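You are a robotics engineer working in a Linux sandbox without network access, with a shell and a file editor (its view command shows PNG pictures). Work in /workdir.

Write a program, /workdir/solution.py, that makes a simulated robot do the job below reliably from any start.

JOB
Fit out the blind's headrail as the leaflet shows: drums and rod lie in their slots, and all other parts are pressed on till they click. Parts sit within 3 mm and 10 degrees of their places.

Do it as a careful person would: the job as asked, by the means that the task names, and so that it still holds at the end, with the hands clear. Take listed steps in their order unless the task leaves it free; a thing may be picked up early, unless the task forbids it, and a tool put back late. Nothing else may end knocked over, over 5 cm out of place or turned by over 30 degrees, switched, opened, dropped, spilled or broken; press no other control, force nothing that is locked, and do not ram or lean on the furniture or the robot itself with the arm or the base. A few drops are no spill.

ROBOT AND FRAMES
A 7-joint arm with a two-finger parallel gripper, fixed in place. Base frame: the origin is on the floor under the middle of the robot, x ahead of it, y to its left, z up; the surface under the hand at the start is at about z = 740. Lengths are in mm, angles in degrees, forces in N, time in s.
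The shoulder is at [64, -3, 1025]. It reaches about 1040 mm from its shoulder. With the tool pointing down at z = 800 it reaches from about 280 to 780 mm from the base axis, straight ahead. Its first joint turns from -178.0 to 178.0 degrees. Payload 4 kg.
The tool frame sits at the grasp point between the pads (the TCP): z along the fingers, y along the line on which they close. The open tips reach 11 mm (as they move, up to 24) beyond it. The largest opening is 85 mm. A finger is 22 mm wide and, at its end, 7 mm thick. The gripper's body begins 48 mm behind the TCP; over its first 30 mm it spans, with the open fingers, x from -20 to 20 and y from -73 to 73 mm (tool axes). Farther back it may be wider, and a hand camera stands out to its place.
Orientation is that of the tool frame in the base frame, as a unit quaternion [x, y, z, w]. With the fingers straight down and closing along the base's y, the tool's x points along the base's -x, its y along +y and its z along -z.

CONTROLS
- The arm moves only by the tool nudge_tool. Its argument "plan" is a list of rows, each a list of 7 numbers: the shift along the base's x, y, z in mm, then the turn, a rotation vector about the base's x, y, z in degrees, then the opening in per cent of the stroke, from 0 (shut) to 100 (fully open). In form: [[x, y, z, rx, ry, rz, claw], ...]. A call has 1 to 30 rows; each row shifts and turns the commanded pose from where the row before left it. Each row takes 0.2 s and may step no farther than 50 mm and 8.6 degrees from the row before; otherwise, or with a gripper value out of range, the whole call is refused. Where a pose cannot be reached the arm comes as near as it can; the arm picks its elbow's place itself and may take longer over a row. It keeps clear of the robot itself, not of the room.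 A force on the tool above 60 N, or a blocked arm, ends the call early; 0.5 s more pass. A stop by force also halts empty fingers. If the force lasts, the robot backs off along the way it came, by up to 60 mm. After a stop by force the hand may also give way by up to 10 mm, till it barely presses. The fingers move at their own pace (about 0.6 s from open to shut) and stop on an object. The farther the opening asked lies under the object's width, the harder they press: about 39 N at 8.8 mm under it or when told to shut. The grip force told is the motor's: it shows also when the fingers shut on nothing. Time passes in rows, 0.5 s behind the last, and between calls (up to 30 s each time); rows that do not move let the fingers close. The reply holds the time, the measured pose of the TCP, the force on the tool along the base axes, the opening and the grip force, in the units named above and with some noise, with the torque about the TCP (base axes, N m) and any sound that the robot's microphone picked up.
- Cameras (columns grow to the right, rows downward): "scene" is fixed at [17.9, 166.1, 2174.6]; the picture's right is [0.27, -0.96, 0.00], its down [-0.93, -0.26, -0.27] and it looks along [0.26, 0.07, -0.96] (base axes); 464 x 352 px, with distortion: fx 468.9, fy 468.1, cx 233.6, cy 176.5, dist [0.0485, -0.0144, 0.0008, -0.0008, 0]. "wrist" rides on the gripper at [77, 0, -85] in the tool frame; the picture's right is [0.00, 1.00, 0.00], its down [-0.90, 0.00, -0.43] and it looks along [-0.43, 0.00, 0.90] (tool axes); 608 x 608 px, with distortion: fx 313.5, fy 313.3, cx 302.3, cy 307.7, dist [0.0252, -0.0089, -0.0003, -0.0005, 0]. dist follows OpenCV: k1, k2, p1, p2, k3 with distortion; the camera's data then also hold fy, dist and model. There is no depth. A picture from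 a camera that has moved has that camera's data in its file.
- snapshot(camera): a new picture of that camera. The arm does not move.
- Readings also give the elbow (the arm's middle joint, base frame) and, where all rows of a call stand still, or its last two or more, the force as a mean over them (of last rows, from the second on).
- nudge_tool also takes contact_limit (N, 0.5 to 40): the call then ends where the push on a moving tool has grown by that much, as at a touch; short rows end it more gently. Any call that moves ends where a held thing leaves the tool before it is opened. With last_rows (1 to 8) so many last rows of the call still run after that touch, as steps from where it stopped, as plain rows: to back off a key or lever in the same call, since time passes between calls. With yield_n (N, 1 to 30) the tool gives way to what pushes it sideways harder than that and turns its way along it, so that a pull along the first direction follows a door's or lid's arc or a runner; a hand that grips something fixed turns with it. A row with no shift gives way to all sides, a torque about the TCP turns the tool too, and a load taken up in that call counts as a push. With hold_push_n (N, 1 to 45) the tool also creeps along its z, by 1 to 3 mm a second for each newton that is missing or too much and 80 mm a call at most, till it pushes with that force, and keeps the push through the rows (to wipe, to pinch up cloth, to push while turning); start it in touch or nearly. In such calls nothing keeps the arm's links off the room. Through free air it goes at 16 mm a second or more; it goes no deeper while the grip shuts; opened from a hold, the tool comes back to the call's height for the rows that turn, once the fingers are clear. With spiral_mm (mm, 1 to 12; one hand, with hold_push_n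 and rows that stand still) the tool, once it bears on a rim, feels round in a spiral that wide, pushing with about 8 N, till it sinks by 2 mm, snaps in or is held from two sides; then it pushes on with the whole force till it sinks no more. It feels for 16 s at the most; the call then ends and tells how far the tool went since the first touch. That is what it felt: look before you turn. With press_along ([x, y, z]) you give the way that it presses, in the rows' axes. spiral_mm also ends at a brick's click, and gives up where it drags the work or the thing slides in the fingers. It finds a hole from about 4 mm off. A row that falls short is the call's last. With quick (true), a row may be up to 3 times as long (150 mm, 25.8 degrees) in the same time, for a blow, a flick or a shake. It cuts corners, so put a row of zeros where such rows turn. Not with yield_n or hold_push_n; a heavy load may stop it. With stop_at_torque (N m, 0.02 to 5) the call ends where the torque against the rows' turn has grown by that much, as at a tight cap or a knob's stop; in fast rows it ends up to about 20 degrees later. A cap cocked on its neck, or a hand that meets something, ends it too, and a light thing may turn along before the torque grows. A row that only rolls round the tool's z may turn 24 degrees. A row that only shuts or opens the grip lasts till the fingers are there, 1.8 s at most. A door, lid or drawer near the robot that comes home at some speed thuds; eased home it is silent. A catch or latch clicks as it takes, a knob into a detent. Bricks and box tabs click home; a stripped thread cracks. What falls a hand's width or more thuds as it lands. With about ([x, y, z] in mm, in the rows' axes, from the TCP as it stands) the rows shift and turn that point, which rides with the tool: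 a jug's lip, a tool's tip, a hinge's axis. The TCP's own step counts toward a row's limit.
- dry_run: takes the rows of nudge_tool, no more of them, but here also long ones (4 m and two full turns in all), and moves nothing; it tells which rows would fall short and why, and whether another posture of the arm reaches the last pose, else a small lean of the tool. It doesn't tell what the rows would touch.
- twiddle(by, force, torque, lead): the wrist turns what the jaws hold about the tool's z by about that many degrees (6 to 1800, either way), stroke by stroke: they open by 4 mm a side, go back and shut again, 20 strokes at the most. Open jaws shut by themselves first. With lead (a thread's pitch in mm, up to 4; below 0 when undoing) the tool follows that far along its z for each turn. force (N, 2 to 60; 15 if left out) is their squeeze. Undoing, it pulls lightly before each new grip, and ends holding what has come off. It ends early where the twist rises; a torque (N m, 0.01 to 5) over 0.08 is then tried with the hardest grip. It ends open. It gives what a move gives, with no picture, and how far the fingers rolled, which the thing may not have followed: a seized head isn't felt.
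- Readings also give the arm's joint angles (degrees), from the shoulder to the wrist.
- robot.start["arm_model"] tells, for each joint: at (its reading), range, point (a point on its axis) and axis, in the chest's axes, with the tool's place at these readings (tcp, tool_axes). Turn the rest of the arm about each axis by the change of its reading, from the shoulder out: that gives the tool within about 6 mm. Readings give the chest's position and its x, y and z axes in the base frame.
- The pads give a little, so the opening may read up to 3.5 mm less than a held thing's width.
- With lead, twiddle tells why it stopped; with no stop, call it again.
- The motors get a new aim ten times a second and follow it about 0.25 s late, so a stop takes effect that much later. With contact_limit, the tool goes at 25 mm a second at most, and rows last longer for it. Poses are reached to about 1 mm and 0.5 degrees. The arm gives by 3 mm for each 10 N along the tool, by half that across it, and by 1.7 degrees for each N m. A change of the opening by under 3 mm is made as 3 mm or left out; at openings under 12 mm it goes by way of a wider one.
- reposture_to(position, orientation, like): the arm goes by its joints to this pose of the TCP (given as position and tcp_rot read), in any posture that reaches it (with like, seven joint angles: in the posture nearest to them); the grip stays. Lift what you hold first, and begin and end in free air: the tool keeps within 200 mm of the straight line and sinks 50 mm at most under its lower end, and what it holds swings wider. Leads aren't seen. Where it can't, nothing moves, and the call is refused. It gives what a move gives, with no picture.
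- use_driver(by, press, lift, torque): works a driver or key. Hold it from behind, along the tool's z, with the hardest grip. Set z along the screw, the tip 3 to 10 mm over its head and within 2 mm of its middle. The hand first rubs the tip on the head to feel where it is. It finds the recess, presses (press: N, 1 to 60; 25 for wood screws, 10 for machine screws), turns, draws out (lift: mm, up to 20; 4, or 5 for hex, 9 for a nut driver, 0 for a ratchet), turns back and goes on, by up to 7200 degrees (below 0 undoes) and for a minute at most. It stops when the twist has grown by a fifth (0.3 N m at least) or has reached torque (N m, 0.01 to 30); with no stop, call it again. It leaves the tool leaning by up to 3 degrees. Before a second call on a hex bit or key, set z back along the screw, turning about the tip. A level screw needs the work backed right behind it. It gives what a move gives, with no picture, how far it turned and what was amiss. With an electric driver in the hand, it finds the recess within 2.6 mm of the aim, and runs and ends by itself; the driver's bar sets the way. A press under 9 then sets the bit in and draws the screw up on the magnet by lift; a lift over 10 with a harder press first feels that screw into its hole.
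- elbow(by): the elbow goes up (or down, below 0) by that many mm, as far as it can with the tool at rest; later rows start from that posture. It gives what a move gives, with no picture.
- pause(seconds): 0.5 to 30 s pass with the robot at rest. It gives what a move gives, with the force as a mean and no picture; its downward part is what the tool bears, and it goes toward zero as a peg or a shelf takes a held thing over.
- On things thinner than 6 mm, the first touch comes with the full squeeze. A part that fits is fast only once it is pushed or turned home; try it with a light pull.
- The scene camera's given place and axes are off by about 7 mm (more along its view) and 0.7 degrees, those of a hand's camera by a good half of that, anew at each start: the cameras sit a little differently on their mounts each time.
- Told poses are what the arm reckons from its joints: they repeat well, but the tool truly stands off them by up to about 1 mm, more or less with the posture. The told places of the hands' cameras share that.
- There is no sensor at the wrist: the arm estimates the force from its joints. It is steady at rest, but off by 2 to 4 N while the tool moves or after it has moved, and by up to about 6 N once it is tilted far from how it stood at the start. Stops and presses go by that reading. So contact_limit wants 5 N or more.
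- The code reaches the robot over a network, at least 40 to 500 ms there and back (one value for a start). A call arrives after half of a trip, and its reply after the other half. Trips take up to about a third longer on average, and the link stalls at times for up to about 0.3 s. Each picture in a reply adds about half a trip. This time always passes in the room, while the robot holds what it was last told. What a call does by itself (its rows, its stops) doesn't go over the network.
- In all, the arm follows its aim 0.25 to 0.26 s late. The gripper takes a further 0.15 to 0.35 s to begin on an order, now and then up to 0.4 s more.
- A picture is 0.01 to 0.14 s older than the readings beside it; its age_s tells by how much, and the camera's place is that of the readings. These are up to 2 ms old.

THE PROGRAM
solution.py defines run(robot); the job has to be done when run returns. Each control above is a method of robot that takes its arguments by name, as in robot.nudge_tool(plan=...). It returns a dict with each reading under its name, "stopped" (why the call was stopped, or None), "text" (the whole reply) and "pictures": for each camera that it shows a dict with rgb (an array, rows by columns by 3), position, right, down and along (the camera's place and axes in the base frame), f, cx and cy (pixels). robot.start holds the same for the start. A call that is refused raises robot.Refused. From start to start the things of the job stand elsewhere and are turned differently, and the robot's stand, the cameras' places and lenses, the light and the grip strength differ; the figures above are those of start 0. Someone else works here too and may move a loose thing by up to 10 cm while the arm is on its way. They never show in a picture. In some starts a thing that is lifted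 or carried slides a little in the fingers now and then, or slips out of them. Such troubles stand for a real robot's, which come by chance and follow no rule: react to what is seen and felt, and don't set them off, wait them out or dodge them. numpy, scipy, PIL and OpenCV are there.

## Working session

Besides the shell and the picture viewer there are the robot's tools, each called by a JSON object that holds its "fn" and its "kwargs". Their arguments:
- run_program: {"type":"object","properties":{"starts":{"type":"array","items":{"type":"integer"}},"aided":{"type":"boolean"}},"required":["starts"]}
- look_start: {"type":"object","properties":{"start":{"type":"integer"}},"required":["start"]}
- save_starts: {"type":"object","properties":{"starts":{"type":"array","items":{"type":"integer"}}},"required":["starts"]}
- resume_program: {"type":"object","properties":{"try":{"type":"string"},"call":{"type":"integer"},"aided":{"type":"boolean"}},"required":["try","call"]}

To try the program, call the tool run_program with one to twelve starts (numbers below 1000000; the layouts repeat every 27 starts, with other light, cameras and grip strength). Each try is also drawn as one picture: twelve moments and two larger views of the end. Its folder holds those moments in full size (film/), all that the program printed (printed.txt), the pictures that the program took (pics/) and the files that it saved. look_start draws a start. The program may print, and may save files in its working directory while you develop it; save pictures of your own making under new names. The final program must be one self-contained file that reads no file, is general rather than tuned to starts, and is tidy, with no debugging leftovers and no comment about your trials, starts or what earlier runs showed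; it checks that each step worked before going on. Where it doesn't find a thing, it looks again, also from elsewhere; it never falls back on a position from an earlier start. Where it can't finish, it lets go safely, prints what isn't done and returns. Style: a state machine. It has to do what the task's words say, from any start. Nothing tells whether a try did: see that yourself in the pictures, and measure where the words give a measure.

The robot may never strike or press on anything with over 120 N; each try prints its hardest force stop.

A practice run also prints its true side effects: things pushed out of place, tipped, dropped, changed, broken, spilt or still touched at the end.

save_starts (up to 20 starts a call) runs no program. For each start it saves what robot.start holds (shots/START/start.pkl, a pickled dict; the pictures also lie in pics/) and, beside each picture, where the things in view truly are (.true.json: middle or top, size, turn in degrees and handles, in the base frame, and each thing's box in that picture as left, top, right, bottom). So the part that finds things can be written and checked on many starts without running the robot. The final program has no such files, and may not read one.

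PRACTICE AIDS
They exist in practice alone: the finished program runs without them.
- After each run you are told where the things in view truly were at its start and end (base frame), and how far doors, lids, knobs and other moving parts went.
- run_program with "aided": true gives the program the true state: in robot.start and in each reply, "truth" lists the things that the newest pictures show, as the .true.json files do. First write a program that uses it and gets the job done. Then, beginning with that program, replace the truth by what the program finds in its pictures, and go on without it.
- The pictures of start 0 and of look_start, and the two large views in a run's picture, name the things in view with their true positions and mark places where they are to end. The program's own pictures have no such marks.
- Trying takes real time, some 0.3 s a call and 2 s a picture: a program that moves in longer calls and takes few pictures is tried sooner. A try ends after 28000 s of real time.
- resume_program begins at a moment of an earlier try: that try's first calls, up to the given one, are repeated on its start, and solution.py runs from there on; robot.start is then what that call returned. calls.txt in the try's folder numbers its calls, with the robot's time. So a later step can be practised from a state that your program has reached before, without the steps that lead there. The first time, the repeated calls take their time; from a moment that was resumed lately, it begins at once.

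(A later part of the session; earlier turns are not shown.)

```bash
cd /workdir; cat src/45_heights.py src/47_world.py src/50_arm.py src/55_pilot.py
```

```text
# ----------------------------------------------------------------------------------- obstacles

class Heights:
    """A map of the height of the table and of the bodies on it, round a point."""

    def __init__(self, bodies, centre, size, cell, floor=TABLE):
        self.corner, self.cell = np.asarray(centre[:2]) - size / 2, cell
        self.top = np.full((int(size / cell) + 1,) * 2, floor, np.float32)
        self.grown = {}
        for shape, pose in bodies:
            if abs(apply(pose, shape.centre)[:2] - centre[:2]).max() < size / 2 + shape.radius:
                for piece, planes in zip(shape.pieces, shape.planes):
                    self.add(apply(pose, piece.reshape(-1, 3)), planes @ inv(pose))

    def add(self, corners, planes):
        cells = (corners[:, :2] - self.corner) / self.cell
        low = np.clip(np.floor(cells.min(0)), 0, len(self.top)).astype(int)
        high = np.clip(np.ceil(cells.max(0)) + 1, 0, len(self.top)).astype(int)
        if (high > low).all():
            mask = np.zeros(high - low, np.uint8)
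            outline = cv2.convexHull(((cells - low)[:, ::-1] * 8).round().astype(np.int32))
            cv2.fillConvexPoly(mask, outline, 1, shift=3)
            places = (np.argwhere(mask) + low) * self.cell + self.corner
            roofs = planes[planes[:, 2] > 0.3]
            height = (-(places @ roofs[:, :2].T + roofs[:, 3]) / roofs[:, 2]).min(1, initial=corners[:, 2].max())
            window = self.top[low[0]:high[0], low[1]:high[1]]
            window[mask > 0] = np.maximum(window[mask > 0], height)

    def at(self, values, points):
        cells = np.clip(((points[:, :2] - self.corner) / self.cell + 0.5).astype(int), 0, len(self.top) - 1)
        return values[cells[:, 0], cells[:, 1]]

    def gap(self, points, margin):
        """How far some points could sink before they come within a margin of something."""
        if margin not in self.grown:
            self.grown[margin] = cv2.dilate(self.top, disc(2 * round(margin / self.cell)))
        return (points[:, 2] - self.at(self.grown[margin], points)).min()

    def elbow_room(self, points):
        """How far each point lies from the nearest thing that stands on the table."""
        bare = (self.top <= TABLE).astype(np.uint8)
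        return self.at(cv2.distanceTransform(bare, cv2.DIST_L2, 5), points) * self.cell


class World:
    """What is known of the things on the table."""

    def __init__(self):
        self.rail = self.leaflet = self.wood = None
        self.parts = []             # without the one in the hand
        self.footings = []          # places where parts were seen to lie on the table

    def bodies(self, without=None):
        return [(RAIL, self.rail), (RESTS, self.rail), (LEAFLET, self.leaflet)] + [
            part.body for part in self.parts if part is not without]

    def near(self, point, without=None):
        """The bodies that could hide something at a point."""
        return [(shape, pose) for shape, pose in self.bodies(without)
                if norm(apply(pose, shape.centre) - point) < shape.radius + 90]

    def heights(self, centre, size, cell, without=None, floor=TABLE):
        """Until the leaflet is found, it could stand anywhere."""
        if self.leaflet is None:
            return Heights([], centre, size, cell, TABLE + LEAFLET.corners[:, 2].max())
        return Heights(self.bodies(without) + [(LEAFLET_SPACE, self.leaflet)], centre, size, cell, floor)

    def loose(self, kind):
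        return [part for part in self.parts if part.kind is kind and part.seat is None]

    def ground(self):
        """Places that are surely on the table, as they lie well between things that stood on it."""
        holders = apply(self.rail, grid((-RAIL_END, RAIL_END), (-65, 130), [0]))
        sides = ConvexHull(np.vstack([holders, *self.footings])[:, :2]).equations
        spots = apply(self.rail, grid(span(-500, 500, 15), span(-300, 300, 15), [0]))
        return spots[(spots[:, :2] @ sides[:, :2].T + sides[:, 2]).max(1) < -20]

    def learn_wood(self, views):
        spots = apply(self.rail, grid(span(-400, 400, 20), span(-160, 140, 20), [0]))
        self.wood = np.median(np.vstack([
            read(view.logarithm, view.project(spots)[None])[0][view.shows(spots, self.bodies() + view.hand)]
            for view in views]), axis=0)

    def evidence(self, view, held=()):
        return Evidence(view, self.wood, view.cover([*view.hand, *held], 3),
                        view.cover(self.bodies()[:2], 2))

    def observe(self, view, held=()):
        """Bring the loose parts up to date with a view."""
        evidence = self.evidence(view, held)
        for part in [part for kind in SMALL for part in self.loose(kind)]:
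            self.review(evidence, part)
        explained = view.cover(self.bodies()[2:], 3)
        for colour in COLOURS:
            tried = []
            while pixels := [pixel for pixel in evidence.blobs(colour, explained)
                             if self.within_range(view, pixel) and all(norm(pixel - p) > 6 for p in tried)]:
                tried.append(pixels[0])
                spot = view.at_height(pixels[0], TABLE + 15)
                part = evidence.identify(colour, pixels[0], self.near(spot), explained)
                part.clarity = evidence.clarity(part)
                part.examined = part.match.good and part.clarity > 0.75
                if self.credible(part) and evidence.stands_out(part, explained):
                    self.parts.append(part)
                    self.footings += [part.middle] * bool(part.match.edges > 0.6)
                    explained |= view.cover([part.body], 3)

    def within_range(self, view, pixel):
        spot = view.at_height(pixel, TABLE + 15)
        return norm(spot - view.eye) < 520 and norm(spot[:2]) > 230 and view.frames(spot, 20)

    def credible(self, part):
        """Whether a part is there. Over the fixtures, whose colours mislead, more proof is needed."""
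        points = apply(inv(self.rail) @ part.pose, part.kind.shape.surface[0][::10])
        clashes = (RAIL.contains(points) | RESTS.contains(points)).mean() > 0.03
        return part.clarity > 0.15 and part.match.edges > 0.3 and part.match.colour > (0.5 if clashes else 0.15)

    def review(self, evidence, part):
        """Keep a part where a view bears it out, else forget it so that it is found anew."""
        clarity = evidence.clarity(part)
        if clarity > max(0.35, 0.5 * part.clarity):
            seen = evidence.refine(part, self.near(part.middle, part))
            if seen.match.good:
                if clarity > 0.8 * part.clarity or norm(seen.middle - part.middle) > 4:
                    part.pose, part.match, part.clarity = seen.pose, seen.match, clarity
            elif clarity > 0.9 * part.clarity or seen.match.colour < 0:
                self.parts.remove(part)

    def locate_rod(self, views):
        """Find the rod anew. The first view has to show it, and the others tell its height."""
        self.parts = [part for part in self.parts if part.kind is not ROD]
        images = [(view, np.where(view.cover(self.bodies()[2:]), np.float32(0),
                                  self.evidence(view).odds[GREY])) for view in views]
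        score, bar = search_bar(images[:1], apply(self.rail, [0, 60, 19]), 2, 434, (0,), 5)
        if score < 0.4:
            return None

        def greyness(poses, line):
            points = np.array([apply(pose, line) for pose in poses])
            return sum(read(image, view.project(points)).mean(1) for view, image in images)

        ends = views[0].project(apply(bar, [-217 * X, 217 * X]))
        left, right = ([views[0].at_height(end, TABLE + h) for h in span(3, 63, 2)] for end in ends)
        poses = [frame((a + b) / 2, np.cross(b - a, bar[:3, 1]), b - a) for a in left for b in right]
        inner, outer = (grid(span(-200, 200, 10), across, [0]) for across in ((-3, -2, 2, 3), (-5.5, -4.5, 4.5, 5.5)))
        bar = poses[np.argmax(greyness(poses, inner) - greyness(poses, outer))]
        poses, tips = [bar @ shift(x, 0, 0) for x in span(-30, 30, 0.5)], grid([-1, 1], [0], [0])
        inner, outer = (np.vstack([tips * (217 + side * x) for x in span(1, 15, 1)]) for side in (-1, 1))
        bar = poses[np.argmax(greyness(poses, inner) - greyness(poses, outer))] @ shift(0, 0, -3)
        pose, support = fit(views, ROD.shape, bar, (2, 3, 3, 0.01, 1, 1), bar, self.bodies(), (3, 2, 2, 1.5))
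        self.parts.append(Part(ROD, pose, Match(0, support.mean(), score)))
        return self.parts[-1]



# ----------------------------------------------------------------------------------------- arm

class Kinematics:
    """The arm's joints and the tool's pose, from the model that the robot tells."""

    def __init__(self, start):
        model = start['arm_model']
        chest = np.eye(4)
        chest[:3] = np.c_[np.transpose(start['chest axes']), start['chest position']]
        self.zero, self.limits = np.array(model['at']), np.array(model['range'])
        self.limits[0] = -98, 98        # the robot's body stands behind the arm
        self.points = apply(chest, model['point'])
        self.axes = unit(model['axis']) @ chest[:3, :3].T
        axes = np.array(model['tool_axes'])
        self.tool = chest @ frame(model['tcp'], axes[2], axes[0])
        self.shoulder = self.points[1]
        self.wrist = apply(inv(self.tool), self.points[5])

    def forward(self, joints):
        """The tool's pose, and the place and axis of each joint."""
        rotation, offset, points, axes = np.eye(3), np.zeros(3), [], []
        for axis, point, angle in zip(self.axes, self.points, np.radians(joints - self.zero)):
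            points.append(rotation @ point + offset)
            axes.append(rotation @ axis)
            rotation = rotation @ cv2.Rodrigues(axis * angle)[0]
            offset = points[-1] - rotation @ point
        pose = np.eye(4)
        pose[:3] = np.c_[rotation, offset]
        return pose @ self.tool, np.array(points), np.array(axes)

    def solve(self, goal, joints):
        """The joints near these that reach a pose with the upper arm's roll kept, or None."""
        joints, free = np.array(joints, float), [0, 1, 3, 4, 5, 6]
        for _ in range(30):
            pose, points, axes = self.forward(joints)
            error = np.r_[(goal - pose)[:3, 3] / 300,
                          cv2.Rodrigues(goal[:3, :3] @ pose[:3, :3].T)[0].ravel()]
            if norm(error) < 1e-3:
                return (joints + 180) % 360 - 180
            rates = np.c_[np.cross(axes, pose[:3, 3] - points) / 300, axes][free].T
            step = rates.T @ np.linalg.solve(rates @ rates.T + 1e-3 * np.eye(6), error)
            joints[free] += np.degrees(step * min(1, 0.8 / abs(step).max()))
        return None

    def strain(self, joints):
        """How awkward a posture is: near a limit, stretched out, or with a straight wrist."""
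        if joints is None:
            return np.inf
        room = np.minimum(joints - self.limits[:, 0], self.limits[:, 1] - joints)
        if room.min() < 4 or joints[3] < 12:
            return np.inf
        return (np.maximum(20 - room, 0).sum() + max(35 - joints[3], 0)
                + max(20 - abs(joints[5]), 0) + 0.2 * abs(joints[2])) / 20

    def within_reach(self, goal):
        wrist = apply(goal, self.wrist) - self.shoulder
        return norm(wrist) < 730 and norm(wrist[:2]) > 230 and wrist[0] > -30

    def follow(self, joints, path):
        """The postures along a path of poses, and the greatest strain on it."""
        postures, strain = [], self.strain(joints)
        for pose in path:
            joints, before = self.solve(pose, joints), joints
            strain = max(strain, self.strain(joints))
            if strain == np.inf or abs(joints - before).max() > 50:
                return postures, np.inf
            postures.append(joints)
        return postures, strain

    def posture(self, goal, then=()):
        """The easiest joints for a pose from which the arm can go on along a path, and their strain."""
        best = None, np.inf
        if all(self.within_reach(pose) for pose in (goal, *then)):
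            wrist = apply(goal, self.wrist) - self.points[0]
            heading = np.degrees(np.arctan2(wrist[1], wrist[0])) * self.axes[0, 2]
            for roll in (0, 25, -25, 50, -50):
                joints = self.solve(goal, [heading, 35, roll, 85, 0, 60, 0])
                if joints is None:
                    continue
                flipped = (joints * [1, 1, 1, 1, 1, -1, 1] + [0, 0, 0, 0, 180, 0, 180] + 180) % 360 - 180
                for joints in (joints, self.solve(goal, flipped)):
                    if self.strain(joints) < best[1]:
                        best = min(best, (joints, self.follow(joints, then)[1]), key=lambda option: option[1])
                if best[1] < 0.3 + 0.01 * abs(roll):
                    break
        return best


def straight_paths(start, end):
    """Poses along the straight line between two, turning the short way round and the long way."""
    line = [pose[:3, 1] * [1, 1, 0] for pose in (start, end)]
    short = np.degrees(np.arctan2(np.cross(*line)[2], np.dot(*line)))
    for yaw in (short, short - 360 * np.sign(short)):
        way = difference(start, moved(end, np.r_[0, 0, 0, -yaw * Z]))
        count = int(max(norm(way[:3]) / 60, (abs(yaw) + norm(way[3:])) / 15)) + 1
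        yield [moved(moved(start, share * way), np.r_[0, 0, 0, share * yaw * Z])
               for share in np.arange(1, count + 1) / count]


class Arm:
    """The robot's controls, and what its last reply told."""

    STROKE = 85.2

    def __init__(self, robot):
        self.robot, self.kinematics = robot, Kinematics(robot.start)
        self.claw, self.clicks = 100.0, 0
        self.note(robot.start)
        self.aim = self.pose        # the commanded pose, from which the rows count
        self.mount = Mount(self.pose, robot.start['pictures']['wrist'])

    def note(self, reply):
        self.pose = shift(reply['position'])
        self.pose[:3, :3] = Rotation.from_quat(reply['tcp_rot']).as_matrix()
        self.joints, self.opening = np.array(reply['joint angles']), reply['opening']
        self.force = np.array(reply.get('mean force', reply['force']))
        self.stopped = reply['stopped']
        self.clicks += sum(reply['text'].count(word) for word in ('snap', 'click'))

    def run(self, steps, **options):
        """Run rows of shifts and turns. Tells whether they ran to their end."""
        for first in range(0, len(steps), 30):
            rows = [[float(value) for value in (*step, self.claw)] for step in steps[first:first + 30]]
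            self.note(self.robot.nudge_tool(plan=rows, **options))
            for step in steps[first:first + 30]:
                self.aim = moved(self.aim, np.asarray(step, float))
            if self.stopped:
                self.aim = self.pose
                return False
        return True

    def move(self, *path, pace=30, rest=0, **options):
        """Go straight from pose to pose, by at most pace mm a row. The commanded pose creeps away
        from the sum of the rows, the more the longer they are, so the readings correct it."""
        steps = []
        for start, goal in zip((self.aim, *path), path):
            way = difference(start, goal)
            count = int(max(norm(way[:3]) / pace, norm(way[3:]) / 6)) + 1
            steps += [way / count] * count
        finished = self.run(steps + [np.zeros(6)] * rest, **options)
        trust = min(0.3 + norm(np.sum(np.abs(steps), 0) * [1, 1, 0.2, 5, 5, 5]) / 200, 1)
        self.aim = moved(self.aim, trust * difference(self.aim, self.pose))
        return finished

    def step(self, height, **options):
        """Go straight up, or down."""
        return self.move(raised(self.aim, height), **options)

    def align(self, goal):
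        """Go straight over a pose, at the present height."""
        return self.move(raised(goal, self.aim[2, 3] - goal[2, 3]), rest=1)

    def set_fingers(self, opening):
        """Bring the fingers to an opening, or a little more. At 0 they shut on what is there."""
        self.claw = min(100 * opening / self.STROKE, 100)
        self.run([np.zeros(6)] * 2)
        if self.opening < min(opening, self.STROKE) - 1.5:
            self.claw = min(self.claw + 100 * 3.2 / self.STROKE, 100)
            self.run([np.zeros(6)] * 2)

    def swing(self, joints, goal=None, halvings=3):
        """Go to a posture by the joints, in two halves if the whole way is refused. Tells whether
        the arm got there."""
        goal = self.kinematics.forward(joints)[0] if goal is None else goal
        try:
            self.note(self.robot.reposture_to(
                position=goal[:3, 3].tolist(), like=joints.tolist(),
                orientation=Rotation.from_matrix(goal[:3, :3]).as_quat().tolist()))
        except self.robot.Refused:
            return (halvings > 0 and self.swing((self.joints + joints) / 2, None, halvings - 1)
                    and self.swing(joints, goal, halvings - 1))
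        arrived = norm(difference(self.pose, goal)) < 6
        self.aim = goal if arrived and not self.stopped else self.pose
        return arrived

    def look(self):
        """A new view from the hand. Its camera also tells the tool's pose more finely."""
        view = View(self.robot.snapshot(camera='wrist')['pictures']['wrist'], self.mount, self.opening)
        self.pose = view.tool
        return view

class Pilot:
    """Takes the hand, and what it holds, through free air."""

    FLOOR = TABLE + 50          # a part that has been moved unseen could stand this high
    NOTHING = np.empty((0, 3))

    def __init__(self, arm, world):
        self.arm, self.world, self.kinematics = arm, world, arm.kinematics

    def clear(self, heights, joints, load, pose=None):
        """Whether the forearm, the hand and its load keep off everything in a posture."""
        tool, points, _ = self.kinematics.forward(joints)
        hand = np.vstack([*gripper_skin(round(self.arm.opening)), load])
        forearm = np.linspace(points[3], points[5], 8)[:, None] + grid(*[(-45, 0, 45)] * 2, [-55])
        return heights.gap(np.vstack([apply(tool if pose is None else pose, hand), *forearm]), 8) > 12

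    def legs(self, heights, start, end, load):
        """The postures at which a clear way by the joints is cut into nearly straight legs."""
        path = np.linspace(start, end, int(abs(end - start).max() / 3) + 2)
        if not all(self.clear(heights, joints, load) for joints in path[1:]):
            return None
        places = np.array([self.kinematics.forward(joints)[0][:3, 3] for joints in path])
        stops, first = [], 0
        for last in range(2, len(path)):
            bow = places[first:last + 1] - np.linspace(places[first], places[last], last - first + 1)
            if norm(bow, axis=1).max() > 90 or bow[:, 2].min() < -25:
                first = last - 1
                stops.append(path[first])
        return stops + [end]

    def route(self, heights, end, load):
        """The postures on a clear way, for which the shoulder draws the hand up if need be."""
        start, lift = self.arm.joints, np.array([0, -1, 0, 0, 0, 0.5, 0])
        if not self.clear(heights, end, load):
            return None
        for first, last in ((0, 0), (8, 0), (0, 8), (8, 8), (18, 18), (30, 30), (45, 45)):
            corners = [start] + [start + first * lift] * (first > 0) + [end + last * lift] * (last > 0) + [end]
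            stops = []
            for a, b in zip(corners, corners[1:]):
                within = (abs(b) < self.kinematics.limits[:, 1]).all()
                legs = self.legs(heights, a, b, load) if within else None
                if legs is None:
                    break
                stops += legs
            else:
                return stops
        return None

    def direct(self, heights, goal, then, load):
        """A path straight to a pose, raised where it has to be, if the arm's posture allows it."""
        hand = np.vstack([*gripper_skin(round(self.arm.opening)), load])
        for path in straight_paths(self.arm.aim, goal):
            lifts = [0] + [max(24 - heights.gap(apply(pose, hand), 30), 0) for pose in path[:-1]] + [0]
            lifts = np.max([lifts, lifts[1:] + [0], [0] + lifts[:-1]], axis=0)
            path = [raised(pose, lift) for pose, lift in zip([self.arm.aim, *path], lifts)] + [goal]
            postures, strain = self.kinematics.follow(self.arm.joints, [*path, *then])
            if strain < 1.6 and lifts.max() < 120 and all(
                    self.clear(heights, joints, load, pose) for joints, pose in zip(postures[1:], path[1:])):
                return path
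        return None

    def travel(self, goal, then=(), load=NOTHING):
        """Go to a pose, in a posture that suits the path to follow. Tells whether the arm got there."""
        arm, heights = self.arm, self.world.heights(np.zeros(3), 2400, 4, floor=self.FLOOR)
        path = self.direct(heights, goal, then, load)
        if path and (not arm.move(*path) or norm(difference(arm.pose, goal)) < 6):
            return not arm.stopped
        joints, _ = self.kinematics.posture(goal, then)
        stops = self.route(heights, joints, load) if joints is not None else None
        return stops is not None and all(map(arm.swing, stops[:-1])) and arm.swing(joints, goal)

    def over(self, tool, load=NOTHING, clearance=24, floor=FLOOR):
        """The pose straight above another in which the hand and its load are clear of everything."""
        points = apply(tool, np.vstack([*gripper_skin(round(self.arm.opening)), load]))
        gap = self.world.heights(tool[:3, 3], 800, 3, floor=floor).gap(points, 12)
        return raised(tool, max(clearance - gap, 0))

    def rise(self, load=NOTHING):
        """Go straight up into free air."""
        return self.arm.move(self.over(self.arm.aim, load), pace=12)

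    def viewpoints(self, target, distance, turns=(0, 40, -40, 90, -90), leans=(0, 15, -15, 30, -30, 45)):
        """Tool poses from which the hand camera has a target clear of the fingers, easiest first."""
        outward = unit((target - self.kinematics.shoulder) * [1, 1, 0])
        eye = self.arm.mount.pose[:3, 3]
        for lean, yaw in sorted(itertools.product(leans, turns), key=lambda o: 15 * leans.index(o[0]) + 4 * turns.index(o[1])):
            pose = turn(np.cross(outward, Z) * lean) @ turn(Z * yaw) @ frame(np.zeros(3), -Z, outward)
            pose = shift(target - apply(pose, eye + distance * unit([-0.14, 0, 1]))) @ pose
            if self.kinematics.posture(pose)[1] < 1.5:
                yield pose

    def look_at(self, target, distance, **ways):
        """A view of a target from about this far, or from farther where that is blocked."""
        for farther in (0, 60, 140):
            for pose in self.viewpoints(target, distance + farther, **ways):
                if self.travel(pose):
                    return self.arm.look()
        return None
```

```bash
cd /workdir; cat src/60_planner.py
```

```text
# ------------------------------------------------------------------------------------ planning

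@dataclass(eq=False)
class Grip:
    tool: np.ndarray            # the tool's pose in the part's frame
    width: float
    cost: float
    flat: bool                  # the pads lie on flat faces; in a mere pinch the part may turn


@dataclass(frozen=True)
class Room:
    """How much room a grip is to have, and what it costs to make do with that."""
    slack: float                # how much wider than the part the fingers open
    margin: float               # from the fingers' sides to other things
    under: float                # from their tips down to other things
    cost: float = 0.0


ROOMS = Room(16, 4, 2.5), Room(9, 2, 2, 2.0), Room(6, 1, 1.5, 6.0)
RAIL_ROOMS = Room(6, 2.5, 3.2), Room(6, 1, 3.2, 2.0)
LEAST_ROOM = Room(5, 0.5, 1.2)


@dataclass(eq=False)
class Plan:
    """How to take a part, and the pose to bring it to: its seat, or a place on the table."""
    part: Part
    grip: Grip
    room: Room
    target: np.ndarray
    seat: tuple = None
    path: list = ()             # of the tool from the grip to the target, if it can go straight
    cost: float = 0.0


def section(shape, axes):
    """Lines through a shape along the y of some axes, a mm apart: their x and z, and the y at
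    which they enter and leave."""
    corners = apply(inv(axes), shape.corners)
    low, high = corners.min(0) + 0.4, corners.max(0) - 0.4
    lines = grid(span(low[0], high[0], 1), [0], span(low[2], high[2], 1))
    first, last = np.full(len(lines), np.inf), np.full(len(lines), -np.inf)
    for planes in shape.planes:
        planes = planes @ axes
        rate = np.where(abs(planes[:, 1]) < 1e-9, 1e-9, planes[:, 1])
        reach = -(lines @ planes[:, :3].T + planes[:, 3]) / rate
        enter, leave = reach[:, rate < 0].max(1), reach[:, rate > 0].min(1)
        hit = enter < leave
        first[hit], last[hit] = np.minimum(first, enter)[hit], np.maximum(last, leave)[hit]
    return lines[first < last][:, ::2], first[first < last], last[first < last]


def find_grips(kind, axes, flat):
    """The sound grips on a part with the tool's axes given in its frame, and their mirror images."""
    lines, first, last = section(kind.shape, axes)
    weight = apply(inv(axes), kind.weight_centre)[::2]
    top, bottom, found = lines[:, 1].min(), lines[:, 1].max(), []
    for x, tip in itertools.product(weight[0] + np.arange(-60, 61, 2),
                                    np.arange(top + 4, min(top + 36, bottom + 5), 1.5)):
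        aside, behind = abs(lines[:, 0] - x), tip - lines[:, 1]
        swept, pad = (aside < 12.5) & (behind > -1.5), (aside < 10.5) & (behind > 0.5)
        if pad.sum() < 25:
            continue
        low, high = first[swept].min(), last[swept].max()
        if flat:
            touch = lines[pad & (first < low + 0.2) & (last > high - 0.2)]
            if len(touch) < 25 or norm(touch.std(0)) < 3:
                continue
            cost = max(14 - np.sqrt(len(touch)), 0) / 2 + max(8 - norm(touch.std(0)), 0)
        else:
            sides = lines[pad & (first < low + 0.7)], lines[pad & (last > high - 0.7)]
            if min(map(len, sides)) < 5:
                continue
            touch = np.array([side.mean(0) for side in sides])
            slant = norm(touch[0] - touch[1]) / (high - low)
            if slant > 0.45 or abs(touch[:, 0] - x).max() > 9 or high - low > 68:
                continue
            cost = 10 * slant + 30 / np.sqrt(pad.sum())
        cost += 0.25 * abs(touch[:, 0].mean() - x) + 0.1 * norm(touch.mean(0) - weight)
        found.append(Grip(axes @ shift(x, (low + high) / 2, tip - tip_depth(high - low)), high - low, cost, flat))
    return found, [Grip(grip.tool @ turn(Z * 180), grip.width, grip.cost, flat) for grip in found]


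def grip_axes(axis, angle):
    """Tool axes that close along one of a part's axes and point at an angle round it."""
    closing, along = np.eye(3)[axis], np.eye(3)[axis - 1]
    return turn(closing * angle) @ frame(np.zeros(3), along, np.cross(closing, along))


@functools.lru_cache(maxsize=None)
def flat_grips(kind, axis, angle):
    return find_grips(kind, grip_axes(axis, angle), True)


def turns_left(up):
    """How often a part that rests with this axis up has to be turned over to stand upright."""
    return int((angle_between(up, Z) + 80) // 90)


class Site:
    """The room for the hand round a part in some pose."""

    def __init__(self, world, part, pose):
        self.pose, middle = pose, apply(pose, part.kind.shape.centre)
        self.others = world.heights(middle, 700, 0.5, without=part)
        self.own = Heights([(part.kind.shape, pose)], middle, 2 * part.kind.shape.radius + 20, 0.5)

    def has_room(self, grip, room):
        """Whether the hand keeps off other things, shut and open."""
        tool = self.pose @ grip.tool
        if not above_table(tool, grip.width):
            return False
        fingers, rest = gripper_skin(round(grip.width + room.slack))
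        return (self.others.gap(apply(tool, fingers), room.margin) > room.under
                and self.others.gap(apply(tool, gripper_skin(round(grip.width))[0]), room.margin) > room.under
                and self.others.gap(apply(tool, rest), room.margin + 2) > room.under + 2)

    def admits(self, grip, room):
        """Whether the hand can come down to a grip and shut."""
        return self.has_room(grip, room) and self.own.gap(
            apply(self.pose @ grip.tool, np.vstack(gripper_skin(round(grip.width + room.slack)))), 1) > 1


def above_table(tool, width):
    """Whether the hand keeps off the bare table."""
    fingers, rest = (shape.corners @ tool[2, :3] for shape in (gripper_shape(round(width)), WRIST_AND_CAMERAS))
    return tool[2, 3] + min(fingers.min() - 2, rest.min() - 8) > TABLE


@dataclass(eq=False)
class Way:
    """Grips with the same axes, for bringing a part to its seat or to a pose on the bare table."""
    cost: float
    grips: list
    pose: np.ndarray
    seat: Site = None
    room: Room = None

    def admits(self, grip):
        return self.seat.admits(grip, self.room) if self.seat else above_table(self.pose @ grip.tool, grip.width)


class Planner:
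    """Chooses grips, and places to turn parts over."""

    FITTING = {0: 0, 10: 1, 20: 2, 30: 3}                           # the cost of each lean of the hand
    SHIFTING = {0: 0, 15: 1, 30: 2, 45: 3, 60: 4}
    TURNING = {25: 0, 30: 0.5, 20: 1.5, 60: 1.5, 65: 1.5, 70: 3}
    SWING = 2                                                       # its strain, see straight_carry()
    HANDLING = 10                                                   # the cost of setting a part down once more

    def __init__(self, world, kinematics):
        self.world, self.kinematics = world, kinematics

    def strain(self, tool):
        return self.kinematics.posture(raised(tool, 80), [tool])[1]

    def straight_carry(self, start, end):
        """A straight path up from one pose of the tool and down to another, and its strain.
        Where there is none, the arm has to swing from one posture into another."""
        lifted = raised(start, 80)
        options = [(path, self.kinematics.posture(lifted, path)[1]) for path in
                   ([start, lifted, *path, end] for path in straight_paths(lifted, raised(end, 80)))]
        path, strain = min(options, key=lambda option: option[1] + 0.01 * len(option[0]))
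        return (path, strain) if strain < 1.4 else ([start], self.SWING + max(self.strain(start), self.strain(end)))

    def plans(self, part, seat):
        """Ways to get a part into its seat, or else nearer to that, best first."""
        site = Site(self.world, part, part.pose)
        yield from self.feasible(part, site, seat, [*self.fittings(part, seat), *self.turnings(part)])
        yield from self.feasible(part, site, seat, self.pinches(part))

    def flat_ways(self, part, axis, leans):
        """The lists of grips along one of a part's axes, with the cost of their lean."""
        level = min(range(0, 360, 5), key=lambda angle: (part.pose @ grip_axes(axis, angle))[2, 2])
        for lean in {*leans, *(-lean for lean in leans)} if abs(part.up[axis]) < 0.6 else ():
            for grips in flat_grips(part.kind, axis, (level + lean) % 360):
                yield leans[abs(lean)], grips

    def fittings(self, part, seat):
        for symmetry in part.kind.symmetries if part.up[2] > 0.8 else ():
            place = Site(self.world, part, self.world.rail @ shift(seat) @ symmetry)
            for axis, room in itertools.product((0, 1), RAIL_ROOMS):
                for cost, grips in self.flat_ways(part, axis, self.FITTING):
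                    yield Way(cost + room.cost, [g for g in grips if g.tool[2, 2] < -0.8], place.pose, place, room)

    def turnings(self, part):
        for up in part.kind.ups:
            leans = self.SHIFTING if angle_between(up, part.up) < 50 else self.TURNING
            if turns_left(up) < turns_left(part.up) + (leans is self.SHIFTING):
                for axis in np.flatnonzero(abs(up) < 0.05):
                    for cost, grips in self.flat_ways(part, axis, leans):
                        yield Way(cost + self.HANDLING * (1 + turns_left(up)), grips,
                                  raised(part.kind.resting(up), TABLE))

    def pinches(self, part):
        lowest = apply(part.pose, part.kind.shape.corners)[:, 2].min()
        rest = shift(-part.middle[:2], TABLE - lowest) @ part.pose
        for yaw, lean in itertools.product(range(0, 180, 15), (0, 15, -15, 30, -30, 50, -50)):
            tool = turn(Z * yaw) @ turn(Y * (180 + lean))
            for grips in find_grips(part.kind, inv(shift(-part.pose[:3, 3]) @ part.pose) @ tool, False):
                yield Way(abs(lean) / 15, grips, rest)

    def feasible(self, part, site, seat, ways):
        """A plan for each way that has a grip with room at both ends and is in reach, best first."""
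        options = [(way.cost + grip.cost + room.cost, way, grip, room)
                   for way in ways for grip in way.grips for room in ROOMS]
        settled, waiting = set(), []
        for cost, way, grip, room in sorted(options, key=lambda option: option[0]):
            while waiting and waiting[0].cost < cost:
                yield waiting.pop(0)
            if way not in settled and way.admits(grip) and site.admits(grip, room):
                settled.add(way)
                if max(self.strain(place.pose @ grip.tool) for place in (site, way.seat) if place) > 1.6:
                    continue
                target = way.pose if way.seat else self.free_place(part, grip, way.pose)
                if target is not None:
                    path, strain = self.straight_carry(part.pose @ grip.tool, target @ grip.tool)
                    waiting.append(Plan(part, grip, room, target, way.seat and seat, path, cost + 3 * strain))
                    waiting.sort(key=lambda plan: plan.cost)
        yield from waiting

    def still_suits(self, plan, grip):
        """Whether a part that is held like this can go to the plan's target."""
        tool, part = plan.target @ grip.tool, plan.part
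        if self.strain(tool) > 2:
            return False
        if plan.seat:
            return tool[2, 2] < -0.8 and Site(self.world, part, plan.target).has_room(grip, LEAST_ROOM)
        things = self.world.heights(tool[:3, 3], 800, 2, without=part, floor=TABLE - 20)
        hand = apply(tool, np.vstack(gripper_skin(round(grip.width + ROOMS[0].slack))))
        return (above_table(raised(tool, 1.5), grip.width) and things.gap(hand, 4) > 2 and
                (part.kind is ROD or things.gap(apply(plan.target, part.kind.shape.skin(6)), 6) > 0))

    def set_down(self, part, grip):
        """A plan for leaving a part that is in the fingers on the table, or None."""
        def cost(up):
            return 60 * turns_left(up) + angle_between(up, -grip.tool[:3, 2])

        for up in sorted(part.kind.ups, key=cost):
            rest = raised(part.kind.resting(up), TABLE)
            if above_table(rest @ grip.tool, grip.width) or part.kind is ROD:
                target = self.free_place(part, grip, rest)
                if target is not None:
                    return Plan(part, grip, ROOMS[0], target)
        return None

    def sidestep(self, part):
        """The small level step that takes a part farthest from anything that it could catch on."""
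        things = self.world.heights(part.middle, 160, 0.5, without=part)
        outline = apply(part.pose, part.kind.shape.skin(3))
        steps = grid((0, -2.5, 2.5), (0, -2.5, 2.5), [0])
        return steps[np.argmax([min(things.elbow_room(outline + step).min(), 4) for step in steps])][:2]

    def next_grips(self, kind, rest):
        """The best grips for turning over a part that rests like this on a bare table."""
        found = []
        for way in self.turnings(Part(kind, rest)):
            if turns_left(way.pose[2, :3]) < turns_left(rest[2, :3]):
                found += [min(((way.cost + grip.cost, grip) for grip in way.grips if way.admits(grip)
                               and above_table(rest @ grip.tool, grip.width)),
                              key=lambda option: option[0], default=(np.inf, None))]
        return [grip for cost, grip in sorted(found, key=lambda option: option[0])[:2] if grip]

    def free_place(self, part, grip, rest):
        """A pose on the table where the hand can leave a part and take it up again, or None."""
        rail = self.world.rail
        if part.kind is ROD:
            return rail @ shift(ROD_STORE) @ turn(Z * 180 * (part.pose[:3, 0] @ rail[:3, 0] < 0))
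        things = self.world.heights(rail[:3, 3], 1800, 3, without=part, floor=TABLE - 20)
        spots = self.world.ground()
        free = things.elbow_room(spots)
        cost = (0.04 * norm(spots - part.middle, axis=1) - np.minimum(free, 80)
                + 0.15 * np.maximum(abs(norm(spots[:, :2], axis=1) - 550) - 100, 0))

        def suits(pose, grip):
            tool = pose @ grip.tool
            hand = apply(tool, np.vstack(gripper_skin(round(grip.width + ROOMS[0].slack))))
            return self.kinematics.within_reach(tool) and things.gap(hand, 12) > 12 and self.strain(tool) < 0.6

        onward, tried, found = self.next_grips(part.kind, rest), [], []
        heading = (part.pose @ grip.tool)[:3, 1]
        for spot in spots[[k for k in np.argsort(cost) if free[k] > 45]]:
            if len(tried) < 60 and len(found) < 40 and all(norm(spot - other) > 35 for other in tried):
                tried.append(spot)
                poses = [shift(spot[:2], 0) @ turn(Z * yaw) @ rest for yaw in range(0, 360, 20)]
                for pose in sorted(poses, key=lambda pose: -(pose @ grip.tool)[:3, 1] @ heading):
                    if suits(pose, grip) and (not onward or any(suits(pose, other) for other in onward)):
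                        if self.straight_carry(part.pose @ grip.tool, pose @ grip.tool)[1] < 0.9:
                            return pose
                        found.append(pose)
        return found[0] if found else None
```

```bash
cd /workdir; cat src/70_job.py; cat dev/harness.py dev/rec.py
```

```text
# ------------------------------------------------------------------------------ state machine

class State(enum.Enum):
    """Each state is a method of Job, which returns the next state or raises Trouble."""
    FIND_RAIL = 'find_rail'
    SURVEY = 'survey'
    CHOOSE = 'choose'
    SEARCH = 'search'
    EXAMINE = 'examine'
    APPROACH = 'approach'
    GRASP = 'grasp'
    CARRY = 'carry'
    SET_DOWN = 'set_down'
    LINE_UP = 'line_up'
    INSERT = 'insert'
    VERIFY = 'verify'
    RECOVER = 'recover'
    INSPECT = 'inspect'
    GIVE_UP = 'give_up'
    PARK = 'park'
    DONE = 'done'


class Job:
    TROUBLES_PER_SEAT = 14
    DITHER = (0, 0), (0, 1), (0, -1), (1, 0), (-1, 0), (0, 2), (0, -2), (2, 0), (-2, 0)

    def __init__(self, robot):
        self.arm, self.world = Arm(robot), World()
        self.pilot, self.planner = Pilot(self.arm, self.world), Planner(self.world, self.arm.kinematics)
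        pictures = robot.start['pictures']
        self.views = [View(pictures['scene']), View(pictures['wrist'], self.arm.mount, self.arm.opening)]
        self.kind = self.seat = self.part = self.plan = self.goal = self.width = self.spill = None
        self.held = None            # the pose in the tool's frame of the part in the hand
        self.troubles, self.jams = collections.Counter(), collections.Counter()     # for each seat
        self.bad_spots = []         # where parts lay that gave trouble
        self.clicks = 0             # how many had been heard before the part went in

    def run(self):
        state = State.FIND_RAIL
        while state is not State.DONE:
            try:
                state = getattr(self, state.value)()
            except (Trouble, self.arm.robot.Refused) as trouble:
                print(f'{self.kind.name if self.kind else "start"}: {trouble}')
                self.troubles[self.seat] += 1
                self.bad_spots += [self.part.middle] if self.part else []
                state = State.RECOVER if self.tries < self.TROUBLES_PER_SEAT else State.GIVE_UP

    @property
    def tries(self):
        return self.troubles[self.seat]

    @property
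    def load(self):
        return apply(self.held, self.kind.shape.skin(6)) if self.held is not None else Pilot.NOTHING

    def open_seats(self):
        filled = {(part.kind, part.seat) for part in self.world.parts}
        return [(kind, seat) for kind in ORDER for seat in kind.seats if (kind, seat) not in filled]

    # ---- getting to know the table

    def find_rail(self):
        world, (scene, first) = self.world, self.views[:2]
        locate_pads([first])
        world.rail = search_rail(self.views)
        if world.rail is None:
            heading = turn(Z * (0, 45, -45, 90, -90)[self.tries % 5])
            self.views += filter(None, [self.pilot.look_at(apply(heading, [550, 0, TABLE]), 550)])
            raise Trouble('the rail is not in sight')
        view = self.pilot.look_at(apply(world.rail, [0, 60, 0]), 500, leans=(15, 0, 30))
        if view is None:
            raise Trouble('there is no view of the rail')
        yaws = [world.rail @ turn(Z * yaw) for yaw in span(-2.4, 2.4, 0.4)]
        rail = seek([first, view], RAIL, yaws, grid(span(-40, 40, 2.5), span(-40, 40, 2.5), [0]))
        world.rail, support = calibrate([first, view], rail)
        if support.mean() < 0.4:
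            self.views.append(view)
            raise Trouble('what was taken for the rail is something else')
        leaflet = search_leaflet([scene, first, view], world.rail @ shift(0, 285, 0), 450, 165, 45, 10)
        world.leaflet = search_leaflet([view], leaflet, 30, 30, 5, 2)
        self.views = [view, first]
        return State.SURVEY

    def survey(self):
        world, views = self.world, []
        for x, y, side in ((-420, -150, 0), (-140, -150, 90), (140, -150, -90), (420, -150, 0),
                           (420, 150, 0), (140, 110, 0), (-140, 110, 0), (-420, 150, 0)):
            turns = sorted((0, 40, -40, 90, -90), key=lambda yaw: abs(yaw - side))
            views += filter(None, [self.pilot.look_at(apply(world.rail, [x, y, 0]), 330, turns=turns)])
        world.rail, _ = calibrate(self.views + views, world.rail)
        world.learn_wood(self.views + views)
        world.locate_rod(self.views[:1] + views)
        for view in views:
            world.observe(view)
        return State.CHOOSE

    def choose(self):
        if not self.open_seats():
            return State.INSPECT
        (self.kind, self.seat), self.part = self.open_seats()[0], None
        parts = self.world.loose(self.kind)
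        if not parts:
            return State.SEARCH
        place = apply(self.world.rail, self.seat)
        self.part = min(parts, key=lambda part: (sum(norm(part.middle - spot) < 20 for spot in self.bad_spots),
                                                 not part.match.good, turns_left(part.up), norm(part.middle - place)))
        return State.APPROACH if self.part.examined else State.EXAMINE

    def search(self):
        """Look all over the table for a part of the kind that is next."""
        world, side = self.world, (0, 90, -90)[self.tries % 3]
        spots = apply(world.rail, grid(span(-540, 540, 220), span(-220, 340, 190), [0]))
        while len(spots) and not world.loose(self.kind):
            nearest = norm(spots - self.arm.pose[:3, 3], axis=1).argmin()
            turns = sorted((0, 40, -40, 90, -90), key=lambda yaw: abs(yaw - side))
            view = self.pilot.look_at(spots[nearest], 300, turns=turns)
            if view and self.kind is ROD:
                world.locate_rod([view])
            elif view:
                world.observe(view)
            spots = np.delete(spots, nearest, axis=0)
        if not world.loose(self.kind):
            raise Trouble('none is to be seen')
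        return State.CHOOSE

    def examine(self):
        """Take a close look at the chosen part, to tell how it lies."""
        world, part = self.world, self.part
        if part.kind is ROD:
            ends = apply(part.pose, [-190 * X, 190 * X])
            views = [self.pilot.look_at(part.middle, 420, leans=(35, 20)),
                     *(self.pilot.look_at(end, 210) for end in ends)]
            part = world.locate_rod([view for view in views if view])
            if part is None or part.match.edges < 0.5:
                raise Trouble('it is not where it was seen')
            part.examined = True
            return State.CHOOSE
        turns = np.roll((0, 90, -90, 40, -40), -self.tries).tolist()
        view = self.pilot.look_at(part.middle, 185, turns=turns)
        world.parts.remove(part)
        if view is None:
            raise Trouble('there is no close view of it')
        world.observe(view)
        found = [other for other in world.loose(part.kind) if norm(other.middle - part.middle) < 40]
        for other in found:
            other.examined = other.match.good
        if not any(other.examined for other in found):
            raise Trouble('it does not lie as it was seen before')
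        return State.CHOOSE

    # ---- taking a part

    def approach(self):
        """Choose a grip, go over the part, and see that it still lies as planned."""
        arm, world, part = self.arm, self.world, self.part
        for self.plan in itertools.islice(self.planner.plans(part, self.seat), 6):
            tool = part.pose @ self.plan.grip.tool
            arm.set_fingers(self.plan.grip.width + self.plan.room.slack)
            if self.pilot.travel(self.pilot.over(tool), self.plan.path):
                break
        else:
            raise Trouble('the hand cannot get at it')
        before = part.pose
        world.observe(arm.look())
        if part not in world.parts or norm(difference(before, part.pose) * [1, 1, 1, 0.5, 0.5, 0.5]) > 5:
            raise Trouble('it has moved')
        if not Site(world, part, part.pose).admits(self.plan.grip, ROOMS[-1]):
            raise Trouble('something is in the way')
        return State.GRASP

    def grasp(self):
        arm, part, grip = self.arm, self.part, self.plan.grip
        tool = part.pose @ grip.tool
        arm.align(tool)
        arm.move(self.pilot.over(tool, clearance=6, floor=TABLE), pace=12)
        arm.move(tool, pace=4, contact_limit=10)
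        if norm(difference(arm.pose, tool)[:3]) > 2:
            part.examined = False
            raise Trouble('the fingers met something on their way down')
        arm.set_fingers(0)
        if not -3 < arm.opening - grip.width < 3 if grip.flat else arm.opening < 4:
            arm.set_fingers(grip.width + self.plan.room.slack)
            part.examined = False
            raise Trouble('the fingers did not shut on it as planned')
        error = difference(np.eye(4), inv(arm.pose) @ tool)
        self.width, self.held = arm.opening, twist(error * [1, 0, 1, 0, 1, 0]) @ inv(grip.tool)
        self.world.parts.remove(part)
        arm.step(3, pace=1.5)
        arm.move(shift(self.planner.sidestep(part), 3) @ arm.aim, pace=2)
        self.pilot.rise(self.load)
        self.check_hold()
        return State.CARRY

    def check_hold(self):
        if self.arm.stopped:
            self.arm.run([np.zeros(6)] * 4)
        if self.arm.opening < min(0.5 * self.width, 3.5):
            self.spill, self.held = apply(self.arm.pose @ self.held, self.kind.shape.centre), None
            raise Trouble('it slipped out of the fingers')

    def track(self):
        """See how the part sits in the fingers now. Returns the view."""
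        self.check_hold()
        view = self.arm.look()
        evidence = self.world.evidence(view)
        seen = evidence.held_part(Part(self.kind, view.tool @ self.held), self.world.near(view.eye))
        if self.kind is ROD:        # its ends are out of sight
            seen.pose = seen.pose @ shift((inv(seen.pose) @ view.tool @ self.held)[0, 3], 0, 0)
        if seen.match.edges > 0.45:
            self.held = inv(view.tool) @ seen.pose
        return view

    def grip_as_it_is(self):
        return Grip(inv(self.held), self.width, 0, self.plan.grip.flat)

    def carry(self):
        """Take the part over its target. If the grip no longer suits that, choose another."""
        for _ in range(4):
            tool = self.plan.target @ inv(self.held)
            arrived = self.pilot.travel(self.pilot.over(tool, self.load), [tool], self.load)
            self.check_hold()
            if not arrived:
                raise Trouble('the hand cannot get to where it is to go')
            view = self.track()
            self.world.observe(view, [(self.kind.shape, view.tool @ self.held)])
            if not self.planner.still_suits(self.plan, self.grip_as_it_is()):
                self.plan_set_down()
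            elif norm(difference(tool, self.plan.target @ inv(self.held))[3:]) < 15:
                return State.LINE_UP if self.plan.seat else State.SET_DOWN
        raise Trouble('it keeps moving in the fingers')

    def plan_set_down(self):
        self.plan = self.planner.set_down(Part(self.kind, self.arm.pose @ self.held), self.grip_as_it_is())
        if self.plan is None:
            raise Trouble('there is no place to set it down')

    def let_go(self, slack):
        """Open the fingers and go up. The part stays where it is."""
        self.check_hold()
        self.part = Part(self.kind, self.arm.pose @ self.held, self.part.match)
        self.world.parts.append(self.part)
        self.held = None
        self.arm.set_fingers(self.width + slack)
        self.arm.step(10, pace=4)
        self.pilot.rise()

    def set_down(self):
        arm, target = self.arm, self.plan.target
        tool = target @ inv(self.held)
        arm.align(tool)
        if arm.move(raised(tool, 6), pace=5, contact_limit=9):
            arm.move(raised(tool, -1.5), pace=1.5, contact_limit=6)
        if arm.pose[2, 3] - tool[2, 3] > 15:
            raise Trouble('it touched down too early')
        self.let_go(ROOMS[0].slack)
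        self.part.pose = shift((self.part.middle - apply(target, self.kind.shape.centre)) * [1, 1, 0]) @ target
        self.world.observe(arm.look())
        return State.CHOOSE

    # ---- fitting it

    def rail_as_seen(self, view, held=()):
        """The rail's pose, fitted to its nearest edges, which makes up for the arm's small errors."""
        others = [*self.world.bodies()[3:], *held]
        return fit([view], RAIL, self.world.rail, (1, 1, 0.5, 0.05, 0.05, 0.1), self.world.rail, others,
                   (4, 3, 2, 1.5), 260)[0]

    def line_up(self):
        """Bring the part just over its seat, by sight."""
        arm, world = self.arm, self.world
        seat = shift(self.DITHER[self.jams[self.seat] % len(self.DITHER)], 0) @ inv(world.rail) @ self.plan.target
        self.goal = self.plan.target @ inv(self.held)
        for _ in range(3):
            arm.align(self.goal)
            arm.move(self.pilot.over(self.goal, self.load, 7, TABLE), pace=5, rest=1, contact_limit=10)
            view = self.track()
            if not self.planner.still_suits(self.plan, self.grip_as_it_is()):
                raise Trouble('it has moved in the fingers')
            self.goal = self.rail_as_seen(view, [(self.kind.shape, view.tool @ self.held)]) @ seat @ inv(self.held)
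            if norm(difference(arm.pose, self.goal)[[0, 1, 3, 4, 5]]) < 1.5:
                break
        arm.align(self.goal)
        return State.INSERT

    def insert(self):
        arm, goal = self.arm, self.goal
        self.clicks, idle = arm.clicks, arm.force[2]
        arm.move(raised(goal, 14), pace=3, contact_limit=8)
        if not arm.stopped:
            arm.move(raised(goal, -1), pace=1.5, contact_limit=7)
        self.check_hold()
        home = arm.pose[2, 3] - goal[2, 3] < 4.5
        if home and self.kind.pressed:
            self.press(idle)
            home = arm.clicks > self.clicks or not arm.step(8, pace=1.5, contact_limit=8)
        if not home:
            self.jams[self.seat] += 1
            raise Trouble('it does not go in')
        self.let_go(RAIL_ROOMS[0].slack)
        return State.VERIFY

    def press(self, idle):
        """Press down bit by bit until it clicks, then ease off."""
        arm, top, pushed = self.arm, self.arm.pose[2, 3], 0
        while arm.clicks == self.clicks and arm.force[2] - idle < 38 and pushed < 24 and not (pushed and arm.stopped):
            arm.run([[0, 0, -1, 0, 0, 0]] * 2 + [np.zeros(6)] * 2)
            pushed += 2
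        if pushed:
            arm.run([[0, 0, (pushed - top + arm.pose[2, 3]) / 2, 0, 0, 0]] * 2 + [np.zeros(6)] * 2)

    def verify(self):
        """See that the part lies in its seat. A click vouches for one that is hard to see."""
        world, part, target = self.world, self.part, self.plan.target
        if part.kind is ROD:
            views = [self.pilot.look_at(end, 170, leans=(25, 35, 15)) for end in apply(target, [-180 * X, 180 * X])]
        else:
            views = [self.arm.look()]
        if None in views:
            raise Trouble('there is no view of it in its seat')
        spread = (2, 0.5, 3, 0.01, 1, 0.1) if part.kind is ROD else (1.5, 1.5, 1.5, 3, 3, 3)
        expected = self.rail_as_seen(views[0]) @ inv(world.rail) @ target
        seen, support = fit(views, part.kind.shape, expected, spread, target, world.near(part.middle, part), (4, 3, 2, 1.5))
        corners = part.kind.shape.corners
        off = norm(apply(seen, corners) - apply(expected, corners), axis=1).max()
        print('  verify', difference(expected, seen).round(1), 'off %.1f' % off, 'support %.2f' % support.mean(), len(support), 'clicks', self.arm.clicks - self.clicks)
        clicked = part.kind.pressed and self.arm.clicks > self.clicks
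        if not clicked and (off > 4.5 or support.sum() < 0.45 * len(support) + 5):
            raise Trouble('it does not lie in its seat')
        part.pose, part.seat = target, self.seat
        return State.CHOOSE

    # ---- when something has gone wrong, and at the end

    def recover(self):
        if self.world.leaflet is None:
            return State.FIND_RAIL
        if self.held is not None:
            self.check_hold()
        self.pilot.rise(self.load)
        if self.held is not None:
            self.track()
            if self.plan is None or self.tries % 3 == 0 or not self.plan.seat:
                self.plan_set_down()
            return State.CARRY
        if self.spill is not None:
            spill, self.spill = self.spill, None
            view = self.pilot.look_at(np.r_[spill[:2], TABLE], 280)
            if view:
                self.world.observe(view)
        return State.CHOOSE

    def inspect(self):
        for x in (-200, 0, 200):
            self.pilot.look_at(apply(self.world.rail, [x, 0, 40]), 200)
        return State.PARK

    def give_up(self):
        """Leave what the hand holds on the table, or else on whatever is under it."""
        print('Not done:', ', '.join(kind.name for kind, _ in self.open_seats()))
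        if self.held is not None:
            try:
                self.pilot.rise(self.load)
                self.plan_set_down()
                self.carry()
                self.set_down()
            except Trouble:
                if self.held is not None:
                    self.arm.step(TABLE - apply(self.arm.aim, self.load)[:, 2].min(), pace=5, contact_limit=8)
                    self.arm.set_fingers(self.width + RAIL_ROOMS[0].slack)
        return State.PARK

    def park(self):
        self.pilot.rise()
        self.arm.step(60)
        return State.DONE


def run(robot):
    Job(robot).run()


# ---- development harness
import pickle, time, builtins
np.set_printoptions(precision=2, suppress=True, linewidth=200)
_log = open('log.txt', 'w'); _rec = []; _job = [None]; _t = [0]
def print(*a):
    _log.write(' '.join(map(str, a)) + '\n'); _log.flush()
def _f(v): return '[' + ' '.join('%.1f' % x for x in v) + ']'
class _Robot:
    def __init__(s, r): s.r, s.start, s.Refused, s.n, s.pics = r, r.start, r.Refused, 0, 0
    def call(s, name, k):
        s.n += 1
        try: r = getattr(s.r, name)(**k)
        except s.Refused as e: print('    REFUSED', name, e, _f(k.get('position', [])), _f(k.get('like', [])), 'from', _f(_job[0].arm.joints)); raise
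        _t[0] = r.get('t', _t[0])
        if name == 'snapshot':
            j = _job[0]; w = j.world
            _rec.append(dict(pic=r['pictures'][k['camera']], truth=r.get('truth'), opening=j.arm.opening, mount=j.arm.mount.pose.copy(), state=j._state, rail=w.rail, leaflet=w.leaflet, wood=w.wood,
                             parts=[(p.kind.name, p.pose, p.seat) for p in w.parts], held=j.held, kind=j.kind and j.kind.name, seat=j.seat, n=s.n))
            print('    pic', len(_rec) - 1)
        else:
            what = _f(np.sum(k['plan'], 0)[:6]) + ' c%.0f' % k['plan'][-1][6] if name == 'nudge_tool' else name[:4]
            heard = [l for l in r['text'].split('\n') if 'heard' in l]
            print('    %d %s -> %s F%s o%.1f' % (s.n, what, _f(r['position']), _f(r.get('mean force', r['force'])), r['opening']), (r['stopped'] or '')[:90], *heard)
        return r
    def __getattr__(s, name): return lambda **k: s.call(name, k)
def _wrap(name):
    f = getattr(Job, name)
    def g(self):
        self._state = name; t = time.process_time()
        print(name.upper(), 't=%.0f' % _t[0], self.kind.name if self.kind else '', self.seat or '')
        r = f(self)
        if name == 'approach':
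            p = self.plan; T = self.part.pose @ p.grip.tool
            print('  plan', 'seat' if p.seat else 'table', 'axis', _f(p.grip.tool[:3, 1]), 'lean %.0f>%.0f' % (angle_between(T[:3, 2], -Z), angle_between((p.target @ p.grip.tool)[:3, 2], -Z)), 'tip', _f(apply(p.grip.tool, [0, 0, tip_depth(p.grip.width)])), 'w%.1f' % p.grip.width, 'slack', p.room.slack, 'flat' if p.grip.flat else 'PINCH', 'edges %.2f' % self.part.match.edges, 'path', len(p.path))
        if time.process_time() - t > 5: print('  cpu %.0f' % (time.process_time() - t))
        return r
    setattr(Job, name, g)
for _s in State:
    if hasattr(Job, _s.value): _wrap(_s.value)
_hp = Evidence.held_part
def _tr(self, part, *a, **k):
    p = _hp(self, part, *a, **k); T = inv(self.view.tool)
    print('  track', _f(difference(T @ part.pose, T @ p.pose)), 'edges %.2f colour %.2f' % (p.match.edges, p.match.colour)); return p
Evidence.held_part = _tr
_ras = Job.rail_as_seen
def _rs(self, *a, **k):
    r = _ras(self, *a, **k); S = shift(self.seat)
    print('  rail', _f(difference(S, inv(self.world.rail) @ r @ S))); return r
Job.rail_as_seen = _rs
def run(robot):
    import traceback
    job = _job[0] = Job(_Robot(robot)); job._state = ''
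    try: job.run()
    except Exception: print(traceback.format_exc()); builtins.print(traceback.format_exc()[-600:])
    finally:
        for r in _rec: r['pic'] = dict(r['pic'], rgb=cv2.imencode('.png', np.asarray(r['pic']['rgb'], np.uint8))[1])
        pickle.dump(dict(rec=_rec, told=job.arm.mount.told, start={k: v for k, v in robot.start.items() if k != 'pictures'}), open('rec.pkl', 'wb'))
        builtins.print('left', len(job.open_seats()), 'troubles', sum(job.troubles.values()), 'cpu %.0f' % time.process_time())
from util import *
KINDS={k.name:k for k in ORDER}
def load(d):
    d=d if '/' in d else sorted(glob.glob(f'/workdir/runs/{d}*'))[0]
    return pickle.load(open(d+'/rec.pkl','rb'))
def at(R,i):
    r=R['rec'][i];m=Mount.__new__(Mount);m.told=R['told'];m.pose=r['mount']
    v=View(dict(r['pic'],rgb=cv2.imdecode(r['pic']['rgb'],1)),m,r['opening']);w=World();w.rail,w.leaflet,w.wood=r['rail'],r['leaflet'],r['wood']
    w.parts=[Part(KINDS[n],p,Match(0,1,1),.5,True,s) for n,p,s in r['parts']];return r,v,w
def crop(im,u,h,k=1): 
    c=cv2.getRectSubPix(np.ascontiguousarray(im),(2*h,2*h),tuple(map(float,u)));return cv2.resize(c,None,fx=k,fy=k,interpolation=cv2.INTER_CUBIC) if k!=1 else c
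```

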